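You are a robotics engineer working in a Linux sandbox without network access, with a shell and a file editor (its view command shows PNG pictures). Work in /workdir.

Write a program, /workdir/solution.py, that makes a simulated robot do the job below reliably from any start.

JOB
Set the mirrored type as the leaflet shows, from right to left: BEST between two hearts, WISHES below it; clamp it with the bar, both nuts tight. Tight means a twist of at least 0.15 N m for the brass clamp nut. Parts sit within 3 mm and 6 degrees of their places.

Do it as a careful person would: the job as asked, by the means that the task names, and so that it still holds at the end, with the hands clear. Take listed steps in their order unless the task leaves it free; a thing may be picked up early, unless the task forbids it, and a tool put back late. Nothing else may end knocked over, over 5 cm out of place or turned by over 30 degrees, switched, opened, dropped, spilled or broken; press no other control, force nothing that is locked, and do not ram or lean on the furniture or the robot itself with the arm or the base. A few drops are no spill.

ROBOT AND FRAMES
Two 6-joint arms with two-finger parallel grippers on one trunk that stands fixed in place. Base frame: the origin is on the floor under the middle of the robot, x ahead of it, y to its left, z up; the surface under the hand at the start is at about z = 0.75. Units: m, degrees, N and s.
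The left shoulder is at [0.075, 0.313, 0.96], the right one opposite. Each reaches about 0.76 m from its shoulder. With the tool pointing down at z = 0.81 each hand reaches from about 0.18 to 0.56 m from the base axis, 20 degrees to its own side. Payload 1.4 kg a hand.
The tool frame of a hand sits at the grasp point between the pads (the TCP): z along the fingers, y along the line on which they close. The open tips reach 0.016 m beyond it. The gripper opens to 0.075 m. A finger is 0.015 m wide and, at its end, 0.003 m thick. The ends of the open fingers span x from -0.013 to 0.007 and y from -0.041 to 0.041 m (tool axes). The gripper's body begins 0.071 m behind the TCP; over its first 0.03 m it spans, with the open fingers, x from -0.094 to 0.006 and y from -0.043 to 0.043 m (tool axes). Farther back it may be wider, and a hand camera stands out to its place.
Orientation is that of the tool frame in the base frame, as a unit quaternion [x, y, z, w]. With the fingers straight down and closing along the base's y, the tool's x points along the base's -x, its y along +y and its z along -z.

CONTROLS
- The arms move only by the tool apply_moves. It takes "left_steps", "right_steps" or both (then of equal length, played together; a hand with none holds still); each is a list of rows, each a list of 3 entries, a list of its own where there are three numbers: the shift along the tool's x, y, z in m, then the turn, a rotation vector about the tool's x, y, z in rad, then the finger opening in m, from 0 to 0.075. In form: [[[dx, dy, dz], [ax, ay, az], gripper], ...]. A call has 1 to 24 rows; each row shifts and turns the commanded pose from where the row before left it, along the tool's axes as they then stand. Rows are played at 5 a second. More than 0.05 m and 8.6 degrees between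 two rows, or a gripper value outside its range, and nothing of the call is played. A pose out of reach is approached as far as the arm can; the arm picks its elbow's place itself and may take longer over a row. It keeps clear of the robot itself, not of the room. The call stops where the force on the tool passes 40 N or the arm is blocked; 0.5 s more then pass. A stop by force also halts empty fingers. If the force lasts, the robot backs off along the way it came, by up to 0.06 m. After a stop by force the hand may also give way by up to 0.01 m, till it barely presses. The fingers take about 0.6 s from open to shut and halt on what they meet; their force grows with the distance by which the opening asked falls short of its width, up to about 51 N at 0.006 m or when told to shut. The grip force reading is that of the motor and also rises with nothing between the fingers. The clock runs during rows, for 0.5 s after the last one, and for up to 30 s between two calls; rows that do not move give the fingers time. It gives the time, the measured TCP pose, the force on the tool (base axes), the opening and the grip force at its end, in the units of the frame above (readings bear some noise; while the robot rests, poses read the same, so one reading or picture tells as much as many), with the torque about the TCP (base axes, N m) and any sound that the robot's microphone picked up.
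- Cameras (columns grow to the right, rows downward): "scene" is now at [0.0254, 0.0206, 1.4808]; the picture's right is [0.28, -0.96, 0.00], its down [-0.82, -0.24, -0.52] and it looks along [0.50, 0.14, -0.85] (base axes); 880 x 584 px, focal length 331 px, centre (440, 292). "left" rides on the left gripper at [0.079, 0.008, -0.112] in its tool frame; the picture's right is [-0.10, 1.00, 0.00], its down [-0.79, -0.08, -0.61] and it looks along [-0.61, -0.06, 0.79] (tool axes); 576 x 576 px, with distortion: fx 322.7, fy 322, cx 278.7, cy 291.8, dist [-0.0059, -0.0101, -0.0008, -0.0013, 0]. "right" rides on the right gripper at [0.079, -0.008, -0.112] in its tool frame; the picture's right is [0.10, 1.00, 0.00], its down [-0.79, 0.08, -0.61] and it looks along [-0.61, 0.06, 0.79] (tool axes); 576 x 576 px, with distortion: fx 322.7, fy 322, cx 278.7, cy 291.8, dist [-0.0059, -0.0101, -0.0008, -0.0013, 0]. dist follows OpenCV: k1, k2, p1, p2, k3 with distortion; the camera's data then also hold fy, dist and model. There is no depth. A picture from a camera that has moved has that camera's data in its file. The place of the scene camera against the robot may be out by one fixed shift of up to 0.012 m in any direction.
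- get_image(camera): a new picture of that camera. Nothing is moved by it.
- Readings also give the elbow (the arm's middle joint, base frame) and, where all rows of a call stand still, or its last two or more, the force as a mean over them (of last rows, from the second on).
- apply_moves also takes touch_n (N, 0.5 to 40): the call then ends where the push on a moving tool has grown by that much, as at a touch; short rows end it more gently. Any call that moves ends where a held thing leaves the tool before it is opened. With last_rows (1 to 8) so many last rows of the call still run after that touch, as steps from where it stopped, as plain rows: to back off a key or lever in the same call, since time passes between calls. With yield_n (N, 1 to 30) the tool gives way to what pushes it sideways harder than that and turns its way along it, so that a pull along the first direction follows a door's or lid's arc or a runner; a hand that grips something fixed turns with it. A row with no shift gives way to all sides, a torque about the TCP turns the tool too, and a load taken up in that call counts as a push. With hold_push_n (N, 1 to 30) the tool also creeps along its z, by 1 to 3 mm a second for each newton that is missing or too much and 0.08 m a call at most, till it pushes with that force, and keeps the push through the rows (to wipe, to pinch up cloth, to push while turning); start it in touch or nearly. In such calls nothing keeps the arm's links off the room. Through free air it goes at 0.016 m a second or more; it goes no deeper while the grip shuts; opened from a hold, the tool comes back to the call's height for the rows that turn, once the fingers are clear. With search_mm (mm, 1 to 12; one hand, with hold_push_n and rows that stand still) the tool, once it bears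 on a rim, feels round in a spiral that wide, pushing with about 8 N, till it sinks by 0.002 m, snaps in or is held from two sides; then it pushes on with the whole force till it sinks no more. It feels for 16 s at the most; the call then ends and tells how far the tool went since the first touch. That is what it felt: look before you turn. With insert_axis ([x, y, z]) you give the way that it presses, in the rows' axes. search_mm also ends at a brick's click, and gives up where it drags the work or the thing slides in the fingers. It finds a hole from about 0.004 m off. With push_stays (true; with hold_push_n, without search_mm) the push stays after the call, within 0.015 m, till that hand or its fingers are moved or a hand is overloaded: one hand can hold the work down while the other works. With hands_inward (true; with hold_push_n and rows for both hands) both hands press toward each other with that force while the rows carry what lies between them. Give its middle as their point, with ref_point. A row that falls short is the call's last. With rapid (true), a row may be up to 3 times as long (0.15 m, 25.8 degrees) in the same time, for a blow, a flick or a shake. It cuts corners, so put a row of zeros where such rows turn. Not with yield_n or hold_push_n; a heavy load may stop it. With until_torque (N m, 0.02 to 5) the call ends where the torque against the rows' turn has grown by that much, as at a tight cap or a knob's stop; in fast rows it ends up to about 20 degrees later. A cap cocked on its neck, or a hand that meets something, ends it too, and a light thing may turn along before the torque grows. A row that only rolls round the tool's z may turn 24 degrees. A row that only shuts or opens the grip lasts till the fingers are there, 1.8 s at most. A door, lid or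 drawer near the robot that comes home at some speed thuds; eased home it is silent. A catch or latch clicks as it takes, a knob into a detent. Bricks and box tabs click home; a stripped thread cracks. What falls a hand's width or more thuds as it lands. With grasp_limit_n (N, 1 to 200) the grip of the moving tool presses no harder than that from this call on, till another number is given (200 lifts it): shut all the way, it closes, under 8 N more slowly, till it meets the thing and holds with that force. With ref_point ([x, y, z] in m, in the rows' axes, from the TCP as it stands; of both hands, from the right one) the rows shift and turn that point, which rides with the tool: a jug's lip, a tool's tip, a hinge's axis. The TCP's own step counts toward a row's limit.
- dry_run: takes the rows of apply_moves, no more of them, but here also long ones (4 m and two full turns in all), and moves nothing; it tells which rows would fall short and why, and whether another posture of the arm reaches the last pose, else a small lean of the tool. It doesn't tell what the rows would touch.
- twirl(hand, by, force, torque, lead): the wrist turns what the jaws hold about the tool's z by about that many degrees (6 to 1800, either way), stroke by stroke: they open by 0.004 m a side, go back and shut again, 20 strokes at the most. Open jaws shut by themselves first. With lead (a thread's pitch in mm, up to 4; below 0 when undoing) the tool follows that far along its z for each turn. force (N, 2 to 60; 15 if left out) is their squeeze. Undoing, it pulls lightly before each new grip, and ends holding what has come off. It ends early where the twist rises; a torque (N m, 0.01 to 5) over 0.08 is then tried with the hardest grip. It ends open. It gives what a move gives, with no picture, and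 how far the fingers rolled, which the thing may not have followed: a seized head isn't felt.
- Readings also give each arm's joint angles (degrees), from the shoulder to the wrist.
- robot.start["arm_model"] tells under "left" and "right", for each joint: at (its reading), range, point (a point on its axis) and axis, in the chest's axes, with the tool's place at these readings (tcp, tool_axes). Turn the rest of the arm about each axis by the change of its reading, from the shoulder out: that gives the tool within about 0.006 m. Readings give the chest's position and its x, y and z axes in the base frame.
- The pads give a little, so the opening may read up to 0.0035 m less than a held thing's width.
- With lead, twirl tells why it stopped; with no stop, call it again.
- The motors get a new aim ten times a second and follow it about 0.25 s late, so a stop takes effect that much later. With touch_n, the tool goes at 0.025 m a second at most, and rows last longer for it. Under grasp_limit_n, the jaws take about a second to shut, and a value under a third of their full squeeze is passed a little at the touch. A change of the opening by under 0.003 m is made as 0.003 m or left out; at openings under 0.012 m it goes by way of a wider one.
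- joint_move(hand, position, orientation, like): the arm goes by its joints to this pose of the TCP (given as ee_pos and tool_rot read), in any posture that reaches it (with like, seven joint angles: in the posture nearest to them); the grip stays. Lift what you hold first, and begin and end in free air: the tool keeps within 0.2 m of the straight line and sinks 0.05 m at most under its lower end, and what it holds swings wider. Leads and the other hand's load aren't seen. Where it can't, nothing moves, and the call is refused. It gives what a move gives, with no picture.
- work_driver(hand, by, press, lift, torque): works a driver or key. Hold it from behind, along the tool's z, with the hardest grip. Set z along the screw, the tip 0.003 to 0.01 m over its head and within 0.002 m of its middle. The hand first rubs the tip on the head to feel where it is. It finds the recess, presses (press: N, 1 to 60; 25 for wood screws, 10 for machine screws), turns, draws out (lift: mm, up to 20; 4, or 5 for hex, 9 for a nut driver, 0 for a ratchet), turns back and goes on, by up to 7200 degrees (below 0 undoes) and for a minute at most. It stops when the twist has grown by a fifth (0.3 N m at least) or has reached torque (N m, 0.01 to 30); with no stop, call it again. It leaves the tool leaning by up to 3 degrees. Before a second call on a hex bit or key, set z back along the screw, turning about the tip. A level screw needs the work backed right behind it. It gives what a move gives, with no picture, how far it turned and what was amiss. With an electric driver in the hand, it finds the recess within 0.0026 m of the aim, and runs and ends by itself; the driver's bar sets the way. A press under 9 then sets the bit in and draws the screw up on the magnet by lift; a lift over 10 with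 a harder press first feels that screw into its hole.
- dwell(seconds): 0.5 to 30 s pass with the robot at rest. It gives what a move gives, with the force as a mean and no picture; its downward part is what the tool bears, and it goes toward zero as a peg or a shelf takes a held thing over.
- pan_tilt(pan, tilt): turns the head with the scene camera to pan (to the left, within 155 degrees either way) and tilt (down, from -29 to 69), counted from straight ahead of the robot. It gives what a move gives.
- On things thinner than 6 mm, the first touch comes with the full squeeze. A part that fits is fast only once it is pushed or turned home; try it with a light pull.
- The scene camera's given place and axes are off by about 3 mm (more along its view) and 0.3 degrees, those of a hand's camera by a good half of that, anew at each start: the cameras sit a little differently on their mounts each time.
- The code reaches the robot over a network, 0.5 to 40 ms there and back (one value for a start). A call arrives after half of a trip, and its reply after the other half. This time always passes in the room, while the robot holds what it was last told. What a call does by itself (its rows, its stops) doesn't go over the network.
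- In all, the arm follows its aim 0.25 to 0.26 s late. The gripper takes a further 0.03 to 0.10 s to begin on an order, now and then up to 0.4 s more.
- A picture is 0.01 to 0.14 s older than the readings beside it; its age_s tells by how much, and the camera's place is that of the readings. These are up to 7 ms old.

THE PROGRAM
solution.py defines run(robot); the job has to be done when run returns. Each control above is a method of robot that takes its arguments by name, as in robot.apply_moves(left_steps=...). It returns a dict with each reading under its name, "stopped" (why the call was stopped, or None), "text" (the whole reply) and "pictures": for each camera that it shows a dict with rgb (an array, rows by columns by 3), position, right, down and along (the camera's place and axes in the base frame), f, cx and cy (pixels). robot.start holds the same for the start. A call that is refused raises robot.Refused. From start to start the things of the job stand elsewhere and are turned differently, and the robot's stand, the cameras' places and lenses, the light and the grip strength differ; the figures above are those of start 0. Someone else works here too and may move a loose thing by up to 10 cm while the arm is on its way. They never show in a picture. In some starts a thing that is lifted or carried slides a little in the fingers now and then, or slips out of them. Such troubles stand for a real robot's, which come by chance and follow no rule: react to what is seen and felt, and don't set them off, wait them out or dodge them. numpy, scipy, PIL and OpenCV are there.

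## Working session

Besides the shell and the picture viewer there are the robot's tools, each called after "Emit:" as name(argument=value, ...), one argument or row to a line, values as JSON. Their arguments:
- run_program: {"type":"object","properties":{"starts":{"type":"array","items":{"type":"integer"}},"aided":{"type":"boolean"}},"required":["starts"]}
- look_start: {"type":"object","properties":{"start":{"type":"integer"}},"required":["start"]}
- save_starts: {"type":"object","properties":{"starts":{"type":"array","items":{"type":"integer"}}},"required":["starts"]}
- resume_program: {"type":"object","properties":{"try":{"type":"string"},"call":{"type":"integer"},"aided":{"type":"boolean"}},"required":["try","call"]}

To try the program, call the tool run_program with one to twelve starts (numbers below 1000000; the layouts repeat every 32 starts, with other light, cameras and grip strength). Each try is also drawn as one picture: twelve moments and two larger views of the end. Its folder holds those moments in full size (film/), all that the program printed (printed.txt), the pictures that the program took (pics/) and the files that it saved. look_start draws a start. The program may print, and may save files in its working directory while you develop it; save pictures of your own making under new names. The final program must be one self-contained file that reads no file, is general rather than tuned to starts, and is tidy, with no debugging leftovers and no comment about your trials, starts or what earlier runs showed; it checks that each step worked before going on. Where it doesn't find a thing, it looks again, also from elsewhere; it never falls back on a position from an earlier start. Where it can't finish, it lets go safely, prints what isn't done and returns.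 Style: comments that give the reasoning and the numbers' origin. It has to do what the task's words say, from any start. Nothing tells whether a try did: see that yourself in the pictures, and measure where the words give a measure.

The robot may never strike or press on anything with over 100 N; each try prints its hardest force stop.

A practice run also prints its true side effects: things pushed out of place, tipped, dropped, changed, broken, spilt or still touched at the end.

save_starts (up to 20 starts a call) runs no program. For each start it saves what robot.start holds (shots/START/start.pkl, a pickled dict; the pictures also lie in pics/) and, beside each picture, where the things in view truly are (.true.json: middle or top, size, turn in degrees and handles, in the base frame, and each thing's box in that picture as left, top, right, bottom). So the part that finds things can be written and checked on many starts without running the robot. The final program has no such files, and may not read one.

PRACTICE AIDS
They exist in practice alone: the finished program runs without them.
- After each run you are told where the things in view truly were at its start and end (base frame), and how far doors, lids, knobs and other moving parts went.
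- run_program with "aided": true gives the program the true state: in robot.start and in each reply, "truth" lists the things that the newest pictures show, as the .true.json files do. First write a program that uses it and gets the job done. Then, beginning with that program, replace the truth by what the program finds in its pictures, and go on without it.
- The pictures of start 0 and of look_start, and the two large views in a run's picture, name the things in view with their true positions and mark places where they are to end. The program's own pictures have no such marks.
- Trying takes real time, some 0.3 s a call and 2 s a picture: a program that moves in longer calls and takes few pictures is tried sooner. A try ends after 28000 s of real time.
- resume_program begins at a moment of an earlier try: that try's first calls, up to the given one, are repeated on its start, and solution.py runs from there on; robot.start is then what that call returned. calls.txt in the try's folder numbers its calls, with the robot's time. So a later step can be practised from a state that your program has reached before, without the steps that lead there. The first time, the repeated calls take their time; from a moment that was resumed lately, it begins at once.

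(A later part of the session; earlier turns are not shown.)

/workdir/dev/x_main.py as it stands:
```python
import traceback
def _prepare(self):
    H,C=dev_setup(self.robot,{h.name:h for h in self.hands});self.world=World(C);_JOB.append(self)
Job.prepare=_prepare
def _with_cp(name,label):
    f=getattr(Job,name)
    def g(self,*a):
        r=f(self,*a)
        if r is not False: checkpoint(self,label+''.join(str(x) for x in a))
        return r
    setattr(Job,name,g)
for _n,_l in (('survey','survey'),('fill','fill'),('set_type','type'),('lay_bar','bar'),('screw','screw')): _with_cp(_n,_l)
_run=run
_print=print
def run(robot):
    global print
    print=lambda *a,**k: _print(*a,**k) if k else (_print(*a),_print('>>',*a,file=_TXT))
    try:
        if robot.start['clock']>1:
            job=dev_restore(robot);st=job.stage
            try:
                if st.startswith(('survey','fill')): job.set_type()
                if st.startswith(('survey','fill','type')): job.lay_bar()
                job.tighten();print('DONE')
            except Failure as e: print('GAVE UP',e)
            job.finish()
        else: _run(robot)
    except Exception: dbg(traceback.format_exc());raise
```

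```bash
cd /workdir; ls; wc -l src/*.py dev/devlog.py dev/x_main.py; ls runs | tail -20
```

```text
dev
dev.txt
pics
runs
shots
solution.py
src
start0
   143 src/a_geometry.py
    73 src/b_shapes.py
   225 src/c_vision.py
    39 src/d_chase.py
   145 src/e_parts.py
    53 src/f_world.py
   257 src/g_hand.py
    57 src/h_setup.py
    41 src/i_survey.py
   242 src/j_find.py
   161 src/k_plan.py
   147 src/l_handle.py
   165 src/m_type.py
   101 src/n_bar.py
   173 src/o_nuts.py
   275 src/y_job.py
    15 src/z_run.py
    84 dev/devlog.py
    28 dev/x_main.py
  2424 total
017_start14
017_start2
017_start7
018_start0
019_start0
020_start0
021_start0
022_start0
023_start0
024_start0
025_start0
026_start0
027_start0
027_start1
027_start10
027_start14
027_start2
027_start3
027_start7
027_start9
```

```bash
cd /workdir; cat src/a_geometry.py src/b_shapes.py src/c_vision.py
```

```text
import collections
import copy
import itertools

import cv2
import numpy as np
from scipy.spatial.transform import Rotation

MM = 0.001
EX, EY, EZ = np.eye(3)
HANDS = ("left", "right")


class Failure(Exception):
    """A step didn't work."""


# ---------------------------------------------------------------- poses (4 x 4 matrices)

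def pose(rot=None, pos=None):
    out = np.eye(4)
    if rot is not None:
        out[:3, :3] = rot
    if pos is not None:
        out[:3, 3] = pos
    return out


def inv(T):
    return pose(T[:3, :3].T, -T[:3, :3].T @ T[:3, 3])


def rotation(vector):
    return cv2.Rodrigues(np.asarray(vector, float))[0]


def rotvec(R):
    return Rotation.from_matrix(R).as_rotvec()


def about(axis, degrees):
    return rotation(np.asarray(axis, float) * np.radians(degrees))


def apply(T, points):
    return np.asarray(points) @ T[:3, :3].T + T[:3, 3]


def shifted(T, by):
    return pose(T[:3, :3], T[:3, 3] + by)


def unit(v):
    return v / (np.linalg.norm(v, axis=-1, keepdims=True) + 1e-12)


def distance(a, b):
    """Between two poses' origins."""
    return float(np.linalg.norm(a[:3, 3] - b[:3, 3]))


def angle(a, b):
    """Between two poses' orientations, in degrees."""
    return float(np.degrees(np.arccos(np.clip((np.trace(a[:3, :3].T @ b[:3, :3]) - 1) / 2, -1, 1))))


def heading(v):
    return float(np.degrees(np.arctan2(v[1], v[0])))


def wrap(degrees):
    return (degrees + 180.0) % 360.0 - 180.0


def tool_down(yaw, pitch=0.0, roll=0.0):
    """Fingers down and the camera on the robot's side, then turned by yaw about the vertical.
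    pitch turns about the closing line (above 0 the camera comes down), roll tips that line."""
    return about(EZ, yaw) @ about(EX, roll) @ about(EY, -pitch) @ np.diag([-1.0, 1.0, -1.0])


# ---------------------------------------------------------------- the arm
# Link lengths and ranges are those of robot.start["arm_model"]. The joints are counted so that
# both arms share one formula: 1 and 6 about +z, 2 to 4 about +y, 5 about +x.

ARM_BASE = {"left": np.array([0.06, 0.3, 0.96]), "right": np.array([0.06, -0.3, 0.96])}
SHOULDER_OUT, UPPER_ARM, FOREARM, WRIST_LINK = 0.02, 0.264, np.array([0.245, 0.06]), 0.074
WRIST_IN_TOOL = np.array([-0.044, 0.0, -0.1663])
JOINT_LOW = np.radians([-145, -88, 2, -88, -88, -118])
JOINT_HIGH = np.radians([145, 118, 156, 88, 88, 118])      # the elbow less, as the hand would meet the arm
JOINT_AXES = np.array([EZ, EY, EY, EY, EX, EZ])
JOINT_ZERO = np.radians([0, 0, 90, 90, 0, 0])
LINKS = np.array([[0, 0, 0], [SHOULDER_OUT, 0, 0], [0, 0, UPPER_ARM], [FOREARM[0], 0, FOREARM[1]],
                  [0, 0, -WRIST_LINK], [0, 0, 0]])
FLANGE = pose(np.diag([-1.0, 1.0, -1.0]), [WRIST_IN_TOOL[0], 0.0, WRIST_IN_TOOL[2]])


def joint_frames(hand, q):
    T = pose(pos=ARM_BASE[hand])
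    frames = []
    for link, axis, turn in zip(LINKS, JOINT_AXES, q - JOINT_ZERO):
        T = T @ pose(rotation(axis * turn), link)
        frames.append(T)
    return frames


def forward(hand, q):
    return joint_frames(hand, q)[-1] @ FLANGE


def inverse(hand, T):
    """Joint angles (elbow up) for tool poses of shape (..., 4, 4), and the room that is left in
    degrees to the nearest joint's end or to the stretched arm; below 0 is out of reach."""
    R = T[..., :3, :3]
    wrist = T[..., :3, 3] + R @ WRIST_IN_TOOL - ARM_BASE[hand]
    q1 = np.arctan2(wrist[..., 1], wrist[..., 0])
    out = np.stack([np.cos(q1), np.sin(q1), 0 * q1], -1)
    side = np.stack([-np.sin(q1), np.cos(q1), 0 * q1], -1)
    z = R[..., 2]
    q5 = np.arcsin(np.clip((z * side).sum(-1), -1, 1))
    slope = np.arctan2(-(z * out).sum(-1), -z[..., 2])
    axis5 = out * np.cos(slope)[..., None] - EZ * np.sin(slope)[..., None]
    q6 = np.arctan2(-(R[..., 1] * axis5).sum(-1), -(R[..., 0] * axis5).sum(-1))
    r = np.hypot(wrist[..., 0], wrist[..., 1]) + WRIST_LINK * np.sin(slope) - SHOULDER_OUT
    h = wrist[..., 2] + WRIST_LINK * np.cos(slope)
    fore, span = np.hypot(*FOREARM), np.hypot(r, h)
    cosine = (span ** 2 - UPPER_ARM ** 2 - fore ** 2) / (2 * UPPER_ARM * fore)
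    bend = np.arccos(np.clip(cosine, -1, 1))
    q2 = np.arctan2(r, h) - np.arctan2(fore * np.sin(bend), UPPER_ARM + fore * np.cos(bend))
    q3 = bend + np.arctan2(FOREARM[1], FOREARM[0])
    q = np.stack([q1, q2, q3, slope + np.pi - q2 - q3, q5, q6], -1)
    room = np.degrees(np.minimum(q - JOINT_LOW, JOINT_HIGH - q).min(-1))
    # A nearly stretched arm is ill-conditioned: 1 mm of spare span counts as 1 degree of room.
    return q, np.minimum(room, (UPPER_ARM + fore - span) / MM)


def read_pose(reply, hand):
    return pose(Rotation.from_quat(reply[hand + "_tool_rot"]).as_matrix(), reply[hand + "_ee_pos"])


def between(a, b, share):
    """The pose that lies this share of the way from a to b."""
    turn = rotvec(a[:3, :3].T @ b[:3, :3])
    return pose(a[:3, :3] @ rotation(turn * share), a[:3, 3] + share * (b[:3, 3] - a[:3, 3]))
# ---------------------------------------------------------------- solid shapes
# A box is a pose and three half sizes.

def box(low, high, unit_length=MM):
    low, high = np.array(low) * unit_length, np.array(high) * unit_length
    return pose(pos=(low + high) / 2), np.abs(high - low) / 2


def placed(T, boxes):
    return [(T @ frame, half) for frame, half in boxes]


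SIGNS = np.array(list(itertools.product((-1, 1), repeat=3)))


def corners(boxes):
    return np.concatenate([apply(frame, SIGNS * half) for frame, half in boxes])


def gaps(points, boxes, limit=0.03):
    """Each point's distance from the nearest box, below 0 inside one, and no more than limit."""
    flat = points.reshape(-1, 3)
    out = np.full(len(flat), limit)
    x, y, z = np.ascontiguousarray(flat.T)
    for frame, half in boxes:
        middle, span = frame[:3, 3], np.abs(frame[:3, :3]) @ half + limit
        near = np.flatnonzero((np.abs(y - middle[1]) < span[1]) & (z < middle[2] + span[2]))
        near = near[np.abs(x[near] - middle[0]) < span[0]]
        if len(near):
            beyond = np.abs((flat[near] - middle) @ frame[:3, :3]) - half
            gap = np.linalg.norm(np.maximum(beyond, 0), axis=1) + np.minimum(beyond.max(1), 0)
            out[near] = np.minimum(out[near], gap)
    return out.reshape(points.shape[:-1])


def in_sight(points, eye, boxes):
    """Which points an eye, or eyes of shape (n, 1, 3), see past the boxes. Points on a box's
    surface count as outside it."""
    seen = True
    for frame, half in boxes:
        start, way = apply(inv(frame), points), (eye - points) @ frame[:3, :3] + 1e-9
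        a, b = (0.1 * MM - half - start) / way, (half - 0.1 * MM - start) / way
        low, high = np.minimum(a, b), np.maximum(a, b)
        enter = np.maximum(np.maximum(low[..., 0], low[..., 1]), low[..., 2])
        leave = np.minimum(np.minimum(high[..., 0], high[..., 1]), high[..., 2])
        seen = seen & ((enter > leave) | (leave < 0) | (enter > 1))
    return seen


# A finger as the other hand's camera shows it, in mm and tool axes: at each z, how far it reaches
# back along x and how thick it is. Its front edge is straight, at x = 7.
FINGER = np.array([[-62, -90, 25], [-50, -90, 24], [-36, -70, 18], [-22, -45, 12], [-12, -34, 7], [0, -21, 5], [17, -4, 2.5]])
FINGER_FRONT = 7


def finger_points(gap, side, levels):
    points = []
    for z in levels:
        back, thick = (np.interp(z, FINGER[:, 0], FINGER[:, k]) for k in (1, 2))
        for x in np.linspace(back, FINGER_FRONT, int((FINGER_FRONT - back) / (7 if z > -20 else 14)) + 2):
            points += [[x * MM, side * (gap / 2 + y * MM), z * MM] for y in (0, thick)]
    return np.array(points)


def gripper_points(gap):
    """Points on the outside of the hand, and for each the distance that it should keep."""
    fingers = np.concatenate([finger_points(gap, side, (17, 11, 4, -4, -12, -22, -36, -50)) for side in (-1, 1)])
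    body = [(x, y, z) for x in np.linspace(-94, 7, 5) for y in (-45, -15, 15, 45) for z in (-55, -85)]
    wrist = [(-44 + 36 * np.cos(a), 36 * np.sin(a), z) for a in np.arange(8) * np.pi / 4 for z in (-130, -195)]
    camera = [(x, y, z) for x, z in ((92, -105), (74, -108), (104, -128), (45, -112)) for y in (-20, 0, 20)]
    points = np.concatenate([fingers, np.array(body + wrist + camera) * MM])
    # The tips are steered by sight; farther up, an error of 2 degrees in the hand's lean adds to that.
    return points, np.minimum(1.5 * MM + 0.035 * np.linalg.norm(points - [0, 0, 0.017], axis=1), 6 * MM)
# ---------------------------------------------------------------- pictures and edge fitting

MIX = np.array([[0.4, 1, 1], [0.45, 0, -1], [0.15, -1, 0]], np.float32)   # RGB to light, warm, reddish


class View:
    """One picture with its camera's pose; pixel (0, 0) is the middle of the top left pixel."""

    def __init__(self, picture, camera=None):
        self.rgb = np.asarray(picture["rgb"])
        self.focal = np.array([picture["f"], picture.get("fy", picture["f"])], float)
        self.centre = np.array([picture["cx"], picture["cy"]], float) - 0.5
        self.dist = np.asarray(picture.get("dist", np.zeros(5)), float)
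        u, _, vt = np.linalg.svd(np.stack([picture["right"], picture["down"], picture["along"]], 1))
        self.given = pose(u @ vt, picture["position"])
        self.camera = self.given if camera is None else camera
        self.free = np.ones(self.rgb.shape[:2], np.uint8)
        # Logarithms make steps of brightness and of colour independent of exposure and colour cast.
        self.smooth = cv2.GaussianBlur(self.rgb.astype(np.float32), (0, 0), 0.6) + 12.0
        self.channels = np.log(self.smooth) @ MIX
        self.edges = self.nearness = None

    def pixels(self, local):
        """Of points in the camera's own frame."""
        xy = local[..., :2] / np.maximum(local[..., 2:], 0.01)
        x, y = xy[..., 0], xy[..., 1]
        k1, k2, p1, p2, _ = self.dist
        r2 = np.minimum(x * x + y * y, 2.5)
        radial = 1 + k1 * r2 + k2 * r2 * r2
        bent = np.stack([x * radial + 2 * p1 * x * y + p2 * (r2 + 2 * x * x),
                         y * radial + 2 * p2 * x * y + p1 * (r2 + 2 * y * y)], -1)
        return bent * self.focal + self.centre

    def project(self, points):
        return self.pixels(apply(inv(self.camera), points))

    def on_plane(self, px, z):
        """Where the lines of sight through these pixels meet the level plane at height z."""
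        px = np.asarray(px, float)
        local = np.concatenate([(px - self.centre) / self.focal, np.ones(px.shape[:-1] + (1,))], -1)
        for _ in range(2):
            local[..., :2] += (px - self.pixels(local)) / self.focal
        rays = local @ self.camera[:3, :3].T
        return self.camera[:3, 3] + rays * ((z - self.camera[2, 3]) / np.minimum(rays[..., 2:], -0.02))

    def sample(self, image, px):
        flat = np.asarray(px, np.float32).reshape(-1, px.shape[-2] if px.ndim > 2 else 1, 2)
        values = cv2.remap(image, flat, None, cv2.INTER_LINEAR, borderMode=cv2.BORDER_REPLICATE)
        return values.reshape(px.shape[:-1] + image.shape[2:])

    def hide(self, points, margin=3):
        """Takes what a convex thing with these corners covers, and a margin in pixels, out of use."""
        local = apply(inv(self.camera), points)
        if local[:, 2].min() > 0.02:
            hull = cv2.convexHull(np.rint(self.pixels(local)).astype(np.int32))
            cv2.fillConvexPoly(self.free, hull, 0)
            if margin:
                cv2.polylines(self.free, [hull], True, 0, 2 * margin)

    def without(self, boxes, margin=3):
        """A copy in which these boxes are out of use."""
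        view = copy.copy(self)
        view.free = self.free.copy()
        for one in boxes:
            view.hide(corners([one]), margin)
        return view

    def sees(self, px, border=4):
        """Which pixels lie in the picture and are in use."""
        h, w = self.free.shape
        x, y = np.rint(px[..., 0]).astype(int), np.rint(px[..., 1]).astype(int)
        inside = (x >= border) & (x < w - border) & (y >= border) & (y < h - border)
        return inside & (self.free[np.clip(y, 0, h - 1), np.clip(x, 0, w - 1)] > 0)


# An edge point is a row: place (3), tangent (3), kind. Seen from outside a face whose outline runs
# anticlockwise, the kind tells what lies inside the outline.
ANY, DARKER, LIGHTER, GREYER, REDDER = range(5)


def edge_points(outline, kind, step, closed=True, trim=0.0):
    outline = np.asarray(outline, float)
    out = []
    for a, b in zip(outline, np.roll(outline, -1, 0) if closed else outline[1:]):
        length = np.linalg.norm(b - a)
        count = max(1, int(round((length - 2 * trim) / step)))
        along = (trim + (np.arange(count) + 0.5) / count * (length - 2 * trim)) / length
        out.append(np.column_stack([a + along[:, None] * (b - a),
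                                    np.tile(np.append((b - a) / length, kind), (count, 1))]))
    return np.concatenate(out)


def rectangle(half_x, half_y, z, x=0.0, y=0.0):
    return np.array([[x + half_x, y + half_y, z], [x - half_x, y + half_y, z],
                     [x - half_x, y - half_y, z], [x + half_x, y - half_y, z]])


def edge_pixels(view, local_pose, edges):
    """Camera-frame points, their pixels, and the picture's normals that point into the outline."""
    local = apply(local_pose, edges[:, :3])
    px = view.pixels(local)
    tangent = unit(view.pixels(local + 0.2 * MM * edges[:, 3:6] @ local_pose[:3, :3].T) - px)
    return local, px, np.stack([tangent[:, 1], -tangent[:, 0]], 1)


def edge_strength(steps, kind):
    """How well steps of (light, warm, reddish), taken inward, fit each kind of edge."""
    light, warm, reddish = steps[..., 0], steps[..., 1], steps[..., 2]
    return np.select([kind == DARKER, kind == LIGHTER, kind == GREYER, kind == REDDER],
                     [-light, light, -0.5 * warm - 0.5 * light, reddish],
                     np.sqrt(light ** 2 + 0.7 * warm ** 2))


def find_edges(view, px, normal, kind, radius):
    """The offset along each normal of the best edge within radius pixels, and its strength."""
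    offsets = np.arange(-radius - 1.0, radius + 1.01, 0.5)
    side = np.stack([-normal[:, 1], normal[:, 0]], 1)
    line = px[:, None] + offsets[:, None] * normal[:, None]
    profile = sum(view.sample(view.smooth, line + k * side[:, None]) for k in (-1, 0, 1))
    # A ratio to the mean, as the logarithm would draw a blurred edge toward its dark side.
    profile = (profile / profile.mean(1, keepdims=True)) @ MIX
    strength = edge_strength(profile[:, 2:] - profile[:, :-2], kind[:, None])
    offsets = offsets[1:-1]
    inner = strength[:, 1:-1]
    peaks = (inner >= strength[:, :-2]) & (inner >= strength[:, 2:]) & (inner > 0)
    # Beyond about 0.04 a pixel an edge is certain; of two certain ones the nearer is meant.
    merit = peaks * inner / (np.abs(inner) + 0.04) * np.exp(-0.5 * (offsets[1:-1] / radius) ** 2)
    best, rows = merit.argmax(1) + 1, np.arange(len(px))
    before, top, after = (strength[rows, best + k] for k in (-1, 0, 1))
    fraction = np.clip(0.5 * (before - after) / np.minimum(before - 2 * top + after, -1e-6), -0.5, 0.5)
    return offsets[best] + 0.5 * fraction, np.where(merit.max(1) > 0, top, 0.0)


def fit_pose(views, edges_for, start, sigma, radii, prior=None, weak=0.012):
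    """Fits a model's pose to the edges in the views, with a shrinking search radius.

    edges_for gives the model's visible edge points for a camera at a place in the model's frame.
    sigma is how far the pose may leave the prior: metres along, radians about the model's axes.
    Returns the pose, the share of the visible points that lie on an edge, and their number."""
    T, prior = start.copy(), start if prior is None else prior
    stiffness = 1.0 / np.asarray(sigma, float) ** 2
    share, count = 0.0, 0
    for radius in radii:
        found = []
        for view in views:
            local_pose = inv(view.camera) @ T
            edges = edges_for(inv(local_pose)[:3, 3])
            local, px, normal = edge_pixels(view, local_pose, edges)
            keep = view.sees(px) & (local[:, 2] > 0.03)
            if keep.any():
                offset, strength = find_edges(view, px[keep], normal[keep], edges[keep, 6], radius)
                found.append((view, edges[keep, :3], px[keep] + offset[:, None] * normal[keep], normal[keep],
                              np.clip(strength / weak - 1.0, 0.0, 1.0)))
        count = sum(len(f[1]) for f in found)
        if count < 8:
            return T, 0.0, count
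        for scale in (0.6 * radius, 0.4 * radius, 0.3 * radius):
            off = inv(prior) @ T
            normal_matrix = np.diag(stiffness)
            gradient = -stiffness * np.concatenate([off[:3, 3], cv2.Rodrigues(off[:3, :3])[0].ravel()])
            good = 0.0
            for view, points, target, normal, trust in found:
                local_pose = inv(view.camera) @ T
                local = apply(local_pose, points)
                miss = ((target - view.pixels(local)) * normal).sum(1)
                pull = normal * view.focal / local[:, 2:]
                pull = np.column_stack([pull, -(pull * local[:, :2]).sum(1) / local[:, 2]]) @ local_pose[:3, :3]
                jacobian = np.column_stack([pull, np.cross(points, pull)])
                weight = trust / (1 + (miss / max(scale, 0.6)) ** 2) ** 2 / max(scale, 1.0) ** 2
                normal_matrix = normal_matrix + (jacobian.T * weight) @ jacobian
                gradient = gradient + (jacobian.T * weight) @ miss
                good += (trust * (np.abs(miss) < 1.0)).sum()
            step = np.linalg.solve(normal_matrix, gradient)
            T = T @ pose(rotation(step[3:]), step[:3])
            share = good / count
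    return T, share, count


def loose(mm, degrees):
    """The sigma of fit_pose; each argument is one number or three."""
    return np.concatenate([np.broadcast_to(mm, 3) * MM, np.radians(np.broadcast_to(degrees, 3))])


def edge_maps(view, kinds, spread):
    """For each kind, 16 maps of how well each pixel's neighbourhood fits an edge of that direction."""
    gx, gy = (cv2.Sobel(view.channels, cv2.CV_32F, *d, scale=0.125) for d in ((1, 0), (0, 1)))
    kernel = np.ones((2 * spread + 1,) * 2, np.uint8)
    maps = {}
    for kind in kinds:
        size = np.hypot(edge_strength(gx, np.array(kind)), edge_strength(gy, np.array(kind)))
        maps[kind] = []
        for k in range(8 if kind == ANY else 16):
            turn = k * np.pi / 8
            across = edge_strength(gx * np.float32(np.cos(turn)) + gy * np.float32(np.sin(turn)), np.array(kind))
            fit = (np.maximum(across, 0) / (size + 1e-4)) ** 4 * size ** 2 / (size ** 2 + 0.02 ** 2)
            fit = cv2.blur(cv2.dilate(fit * view.free, kernel), kernel.shape)
            maps[kind].append(np.pad(fit, PAD))
        if kind == ANY:
            maps[kind] *= 2
    return maps


PAD = 120


def shift_scores(view, maps, T, edges, reach, stride):
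    """The model's fit for each shift of its picture by up to reach pixels, and those shifts."""
    local, px, normal = edge_pixels(view, inv(view.camera) @ T, edges)
    reach = reach // stride * stride
    shifts = np.arange(-reach, reach + 1, stride)
    total = np.zeros((len(shifts),) * 2, np.float32)
    bins = np.rint(np.arctan2(normal[:, 1], normal[:, 0]) / (np.pi / 8)).astype(int) % 16
    h, w = view.free.shape
    for (x, y), k, kind in zip(np.rint(px).astype(int).tolist(), bins.tolist(), edges[:, 6].astype(int).tolist()):
        if reach - PAD <= x < w + PAD - reach and reach - PAD <= y < h + PAD - reach:
            total += maps[kind][k][y + PAD - reach:y + PAD + reach + 1:stride, x + PAD - reach:x + PAD + reach + 1:stride]
    return total / len(edges), shifts


def moved_in_picture(view, T, shift):
    """The pose, turned about the camera so that its picture shifts by so many pixels."""
    local = apply(inv(view.camera), T[:3, 3])
    wanted = local / local[2] + np.append(shift / view.focal, 0.0)
    swing = pose(rotation(np.cross(unit(local), unit(wanted))))
    return view.camera @ swing @ inv(view.camera) @ T
```

```bash
cd /workdir; cat src/d_chase.py src/e_parts.py src/f_world.py
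```

```text
# ---------------------------------------------------------------- the chase
# Sizes were measured in close pictures. The chase's frame lies in the middle of its top face,
# x along the red arrow (the letters' up), y to the left.

DESK_Z, BOARD_Z, CHASE_Z, STUD_TOP_Z, TYPE_TOP_Z = 0.750, 0.759, 0.771, 0.792, 0.795
DESK_FRONT = -255 * MM
CHASE_HALF = np.array([45, 125]) * MM
POCKET_HALF = np.array([15.3, 10.35]) * MM
POCKETS = [np.array([x, (k - 2.5) * 24, 0]) * MM for x in (22, -22) for k in range(6)]
TEXT = ["heart", "B", "E", "S", "T", "heart", "W", "I", "S", "H", "E", "S"]   # as POCKETS: from the right
STUD_Y = 108 * MM
ARROW = np.array([[19.25, 94.45, 0], [27, 94.45, 0], [27, 88.5, 0], [38, 98, 0],
                  [27, 107.5, 0], [27, 101.55, 0], [19.25, 101.55, 0]]) * MM


def chase_edges(step=4 * MM, filled=()):
    """A function that gives the chase's edge points for a camera at a given place."""
    fixed = [edge_points(ARROW, REDDER, step / 2, trim=1 * MM)]
    fixed += [edge_points(rectangle(*POCKET_HALF, 0, *place[:2]), DARKER, step, trim=2 * MM)
              for k, place in enumerate(POCKETS) if k not in filled]
    rim = rectangle(*CHASE_HALF, 0)
    sides = [(a, np.cross(unit(b - a), EZ), edge_points([a, b], GREYER, step, False, 8 * MM))
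             for a, b in zip(rim, np.roll(rim, -1, 0))]

    def visible(eye):
        # A side that faces the camera is as grey as the top, so its upper edge doesn't show.
        return np.concatenate(fixed + [points for a, out, points in sides if (eye - a) @ out < 0])
    return visible


def search_picture(view, guesses, reach, coarse=chase_edges(10 * MM)):
    """The three poses, each a guess shifted by up to reach pixels, in which these edges fit best."""
    maps = edge_maps(view, (DARKER, GREYER, REDDER), 1)
    found = []
    for guess in guesses:
        scores, shifts = shift_scores(view, maps, guess, coarse(apply(inv(guess), view.camera[:3, 3])), reach, 2)
        down, right = np.unravel_index(scores.argmax(), scores.shape)
        found.append((scores.max(), moved_in_picture(view, guess, shifts[[right, down]])))
    return [T for _, T in sorted(found, key=lambda f: -f[0])[:3]]
# ---------------------------------------------------------------- the loose parts
# Sizes (mm) were fitted to close pictures. A block's frame lies in its middle: z toward the letter,
# x the letter's up. Its foot sticks out along x, and the bar clamps it there.

FOOT_TOP, BODY_TOP, LETTER_TOP, FOOT_HALF, BODY_HALF, WIDTH_HALF = -7, 14.1, 15, 14.9, 11, 10

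# The mirrored letters as traced from above, "right,up" in mm; further outlines are holes.
LETTERS = {
    "heart": ["0,5.1 -2,6.9 -4.6,7.7 -7.3,6.4 -8.8,3.4 -7.9,.4 0,-7.7 7.9,.4 8.8,3.4 7.3,6.4 4.6,7.7 2,6.9"],
    "B": ["8.2,9.4 -2,9.4 -5.4,8.3 -6.9,6.2 -7.1,4 -6.3,2.1 -4.4,.6 -7,-.9 -8.2,-3.3 -8.1,-5.5 -7,-7.4 -5,-8.7 "
          "-2.2,-9.4 8.2,-9.4", "4.4,1.8 -.8,1.8 -2.7,2.5 -3.3,4.2 -2.8,5.9 -1,6.6 4.4,6.6",
          "4.4,-6.6 -1.6,-6.6 -3.6,-5.8 -4.4,-3.8 -3.7,-1.8 -1.8,-1 4.4,-1"],
    "E": ["7.7,9.4 -7.1,9.4 -7.1,6.6 3.8,6.6 3.8,1.6 -6.3,1.6 -6.3,-1.3 3.8,-1.3 3.8,-6.6 -7.7,-6.6 -7.7,-9.4 7.7,-9.4"],
    "S": ["-1.5,9.4 -4.2,8.8 -6.4,7.1 -7.3,4.9 -3.8,4.4 -2.1,6.4 .9,6.8 2.8,6.2 3.6,4.4 2.5,2.7 -3.9,1 -6.3,-.4 "
          "-7.8,-3 -7.4,-6.2 -5.7,-8.1 -3.2,-9.2 1.9,-9.4 5,-8.5 7,-6.8 8,-4.6 4.4,-4 2.6,-6.3 -.6,-6.7 -3.3,-5.8 "
          "-4.1,-3.9 -2.6,-2 3.2,-.5 5.6,.7 7.2,3.3 6.8,6.6 5.1,8.3 2.3,9.3"],
    "T": ["8.1,9.4 -8.1,9.4 -8.1,6.6 -1.9,6.6 -1.9,-9.4 1.9,-9.4 1.9,6.6 8.1,6.6"],
    "W": ["-8.8,9.4 -5.4,-9.4 -2.4,-9.4 0,4.5 2.4,-9.4 5.4,-9.4 8.8,9.4 6.2,9.4 3.8,-4.5 1.3,9.4 -1.3,9.4 -3.8,-4.5 "
          "-6.2,9.4"],
    "I": ["1.9,9.4 -1.9,9.4 -1.9,-9.4 1.9,-9.4"],
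    "H": ["-4.2,9.4 -8,9.4 -8,-9.4 -4.2,-9.4 -4.2,-1.25 4.2,-1.25 4.2,-9.4 8,-9.4 8,9.4 4.2,9.4 4.2,1.9 -4.2,1.9"],
    "A": ["2.2,9.4 -2.2,9.4 -8.8,-9.4 -5.2,-9.4 -3.6,-4.6 3.6,-4.6 5.2,-9.4 8.8,-9.4", "0,6 2.5,-1.7 -2.5,-1.7"],
    "F": ["6.9,9.4 -7,9.4 -7,6.5 3.1,6.5 3.1,.4 -6.7,.4 -6.7,-2.5 3.1,-2.5 3.1,-9.4 6.9,-9.4"],
    "N": ["8,9.4 3.6,9.4 -4.6,-4.4 -4.6,9.4 -8,9.4 -8,-9.4 -3.5,-9.4 4.6,4.6 4.6,-9.4 8,-9.4"],
}
OUTLINES = {name: [np.array([[float(up), -float(right), LETTER_TOP] for right, up in (p.split(",") for p in text.split())]) * MM
                   for text in texts] for name, texts in LETTERS.items()}
LETTER_EDGES = {name: np.concatenate([edge_points(outline, DARKER, 2 * MM) for outline in outlines])
                for name, outlines in OUTLINES.items()}
HALF_TURN = pose(about(EZ, 180))


def ring(radius, z, count, kind=ANY):
    turn = np.arange(count) * 2 * np.pi / count
    c, s, flat = np.cos(turn), np.sin(turn), 0 * turn
    return np.column_stack([c * radius * MM, s * radius * MM, flat + z * MM, np.sign(z) * -s, np.sign(z) * c, flat, flat + kind])


def block_outline(step):
    profile = [(FOOT_HALF, -15), (FOOT_HALF, FOOT_TOP), (BODY_HALF, FOOT_TOP), (BODY_HALF, BODY_TOP)]
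    profile += [(-x, z) for x, z in reversed(profile)]
    ends = np.array([[(x, y, z) for x, z in profile] for y in (-WIDTH_HALF, WIDTH_HALF)]) * MM
    return np.concatenate([edge_points(end, ANY, step, trim=0.8 * MM) for end in ends]
                          + [edge_points(pair, ANY, step, False, 1 * MM) for pair in zip(*ends)])


# Two faces that the fingers can take: the closing line, the faces' middle and distance, the lean about
# that line from which the part safely falls into its first stance, how far beside the middle the
# fingers may lie, and the cost of a poor hold.
Jaw = collections.namedtuple("Jaw", "closing middle width lean aside cost")


class Part:
    """A loose thing. Its kind gives
    shape, hull:  its boxes and its outermost points;
    fine, coarse: its edges;
    warmth:       the least log(red / blue) that it shows under any light;
    stances:      how it can lie, each with the turn after which it looks the same;
    jaws, depths: where it is gripped, and how far the fingertips pass a jaw's middle, the best first;
    asides, tips: how far they lie beside it, and by how much the closing line may be tipped."""

    glyph, evidence, merit, home = None, 0.0, 1.0, False
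    asides, tips = (0, 3, -3), (0,)

    def __init__(self, T):
        self.pose = T

    @property
    def boxes(self):
        return placed(self.pose, self.shape)

    @property
    def name(self):
        return (self.glyph + " " if self.glyph else "") + type(self).__name__.lower()

    @classmethod
    def visible(cls, edges, eye):
        return in_sight(edges[:, :3], eye, cls.shape)

    def edges(self, eye):
        return self.fine[self.visible(self.fine, eye)]


class Block(Part):
    shape = [box((-FOOT_HALF, -WIDTH_HALF, -15), (FOOT_HALF, WIDTH_HALF, FOOT_TOP)),
             box((-BODY_HALF, -WIDTH_HALF, -15), (BODY_HALF, WIDTH_HALF, BODY_TOP))]
    hull = corners(shape)
    fine, coarse, warmth = block_outline(2 * MM), block_outline(4.5 * MM), 0.25
    # Upright, on its T-shaped side, on its front (leaning on foot and top edge), on its letter.
    stances = [(np.eye(3), 180), (about(EX, 90), 360), (about(EY, 100.4), 360), (about(EX, 180), 180)]
    # It tips over at 35 degrees about x and at 46 about y.
    jaws = [Jaw(EX, 3.6 * EZ, 22, 20, 6, 0), Jaw(EY, 0 * EZ, 20, 30, 3, 0), Jaw(EZ, 0 * EZ, 30, 0, 3, 0.5),
            Jaw(EX, -11 * EZ, 29.8, 20, 3, 0.4)]
    depths, asides = (7, 3, 0), (0, 3, -3, 6, -6)

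    def edges(self, eye):
        own = super().edges(eye)
        if self.glyph is None or unit(eye - EZ * LETTER_TOP * MM)[2] < 0.3:
            return own
        # The letter is raised and dark all over: on the camera's side its outline is that of its base.
        letter = LETTER_EDGES[self.glyph].copy()
        letter[(np.cross(letter[:, 3:6], EZ) * (eye - letter[:, :3])).sum(1) > 0, 2] = BODY_TOP * MM
        # The face's own rim is so close to the letter that the two would be mistaken.
        return np.concatenate([own[own[:, 2] < (BODY_TOP - 0.1) * MM], letter])


class Nut(Part):
    """A knurled disc, 24 by 10 mm, with its axis along z. Four boxes stand in for the disc."""
    shape = [(pose(about(EZ, turn)), np.array([11.1, 4.6, 5]) * MM) for turn in (0, 45, 90, 135)]
    hull = np.concatenate([ring(12, z, 24)[:, :3] for z in (-5, 5)])
    fine = np.concatenate([ring(11.7, z, 36) for z in (-4.6, 4.6)] + [ring(2.9, z, 12, DARKER) for z in (-5, 5)])
    coarse, warmth = fine[::2], 0.8
    stances = [(np.eye(3), 0), (about(EX, 90), 180)]
    jaws, depths = [Jaw(about(EZ, turn) @ EX, 0 * EZ, 24, 40, 3, 0) for turn in range(0, 180, 15)], (3, 1, -1)

    @classmethod
    def visible(cls, edges, eye):
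        way = unit(eye - edges[:, :3])
        from_side = (way[..., :2] * unit(edges[:, :2])).sum(-1) > 0
        return (way[..., 2] * np.sign(edges[:, 2]) > 0.15) | (from_side & (edges[:, 6] == ANY))


BAR_GRIP = 92      # from the bar's middle; the fingers have room only beyond the rows' ends, at 70
OTHER_END = pose(about(EZ, 180), [0, -2 * BAR_GRIP * MM, 0])


def bar_outline():
    """Only the rounded ends tell where the bar lies lengthwise, so their points lie closer. The holes
    are left out, as their two rims are mistaken for each other."""
    end = np.array([(9.45, 116.7), (8.6, 118.8), (6.45, 119.7), (-6.45, 119.7), (-8.6, 118.8), (-9.45, 116.7)])
    edges = []
    for sign, z in itertools.product((1, -1), (-3.8, 3.8)):
        rim = np.column_stack([sign * np.vstack([end, -end[0]]) - [0, BAR_GRIP], np.full(7, z)]) * MM
        edges += [edge_points(rim[:6], ANY, 1 * MM, False), edge_points(rim[5:], ANY, 4 * MM, False)]
    return np.concatenate(edges)


class Bar(Part):
    """240 by 19 by 8 mm, less its bevels. Its frame lies where it is gripped, y toward the nearer end."""
    shape = [box((-9.45, -119.7 - BAR_GRIP, -3.8), (9.45, 119.7 - BAR_GRIP, 3.8))]
    hull = np.array([(x, y - BAR_GRIP, z) for x in (-10, 10) for y in range(-120, 121, 10) for z in (-4, 4)]) * MM
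    fine = coarse = bar_outline()
    stances = [(np.eye(3), 360)]
    # It may lie so far ahead that only a hand that leans forward reaches it.
    jaws, depths, asides, tips = [Jaw(EX, 0 * EZ, 19.2, 0, 0, 0)], (4, 2), (0,), (0, 4, -4, 8, -8, 12, -12, 16, -16, 20, -20)
# ---------------------------------------------------------------- what stands on the desk

class World:
    """The parts, and the fixed things as they were measured from the chase's top, in mm."""

    def __init__(self, chase):
        self.chase, self.parts = chase, []
        self.seen = chase      # as a hand's camera last showed it; the loose board may creep a little
        self.unseen = []       # where parts may lie that aren't known yet
        self.doubts = []       # where a part was thought to be that a close look didn't bear out
        desk, board, studs = ((z - CHASE_Z) / MM for z in (DESK_Z, BOARD_Z, STUD_TOP_Z))
        self.ground = placed(chase, [box((-600, -900, -200), (600, 900, desk)), box((-65, -330, -200), (125, 330, board))])
        self.studs = placed(chase, [box((-3, y - 3, 0), (3, y + 3, studs)) for y in (-STUD_Y / MM, STUD_Y / MM)])
        self.frame = placed(chase, [box((-53, -133, -50), (53, 133, 0))])      # the chase in its brackets
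        # Behind the board: the leaflet, which leans back by 28 degrees, a box, an organiser and pens.
        leaflet = placed(pose(about(EY, 28), [0.135, 0, desk * MM]), [box((0, 172, -50), (100, 600, 305))])
        self.behind = placed(chase, leaflet + [box((225, -70, -50), (500, 172, 70)), box((178, -240, -50), (500, -140, 85)),
                                               box((205, -700, -50), (500, -70, 150))])
        self.rests = placed(chase, [box((78, y - 5, board), (114, y + 5, -4)) for y in (-60, 60)])
        # What shows edges in a picture without being a loose part: solid things, and the outlines of
        # the board and of the desk's front, and the board's label.
        self.scenery = (self.studs + self.rests + placed(chase, [box((-54, -134, board), (54, 134, 0)),
                                                                 box((-61, 248, board), (-46, 325, board))]))
        outlines = [rectangle(0.095, 0.33, z * MM, 0.03) for z in (board, desk)] + [rectangle(0.3, 0.9, desk * MM, 0.045)]
        self.lines = [apply(chase, np.linspace(a, b, 30)) for outline in outlines for a, b in zip(outline, np.roll(outline, 1, 0))]

    @property
    def type(self):
        """The blocks that are set, by pocket."""
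        return {part.pocket: part for part in self.parts if isinstance(part, Block) and part.home}

    def floor(self, points):
        """The height of what lies under each point."""
        local = apply(inv(self.chase), points)[..., :2]

        def within(middle, half):
            return (np.abs(local - middle[:2]) < half).all(-1)

        on_type = np.any([within(POCKETS[k], 0.012) for k in self.type] + [within(EZ, 0)], 0)
        return np.select([on_type, within(EZ, CHASE_HALF), within(0.03 * EX, (0.095, 0.33))], [TYPE_TOP_Z, CHASE_Z, BOARD_Z], DESK_Z)

    def boxes(self, but=()):
        return (self.ground + self.studs + self.rests + self.frame + self.behind + self.unseen
                + [one for part in self.parts if part not in but for one in part.boxes])

    def clearance(self, tools, gap, but=(), carried=None, limit=0.03):
        """For each of the tool poses (n, 4, 4), the least distance that the hand has to spare.
        carried are further points in tool axes."""
        points, keep = gripper_points(gap)
        if carried is not None:
            points, keep = np.concatenate([points, carried]), np.append(keep, np.full(len(carried), 2 * MM))
        spread = points @ tools[:, :3, :3].transpose(0, 2, 1) + tools[:, None, :3, 3]
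        return (gaps(spread, self.boxes(but), limit) - keep).min(1)
```

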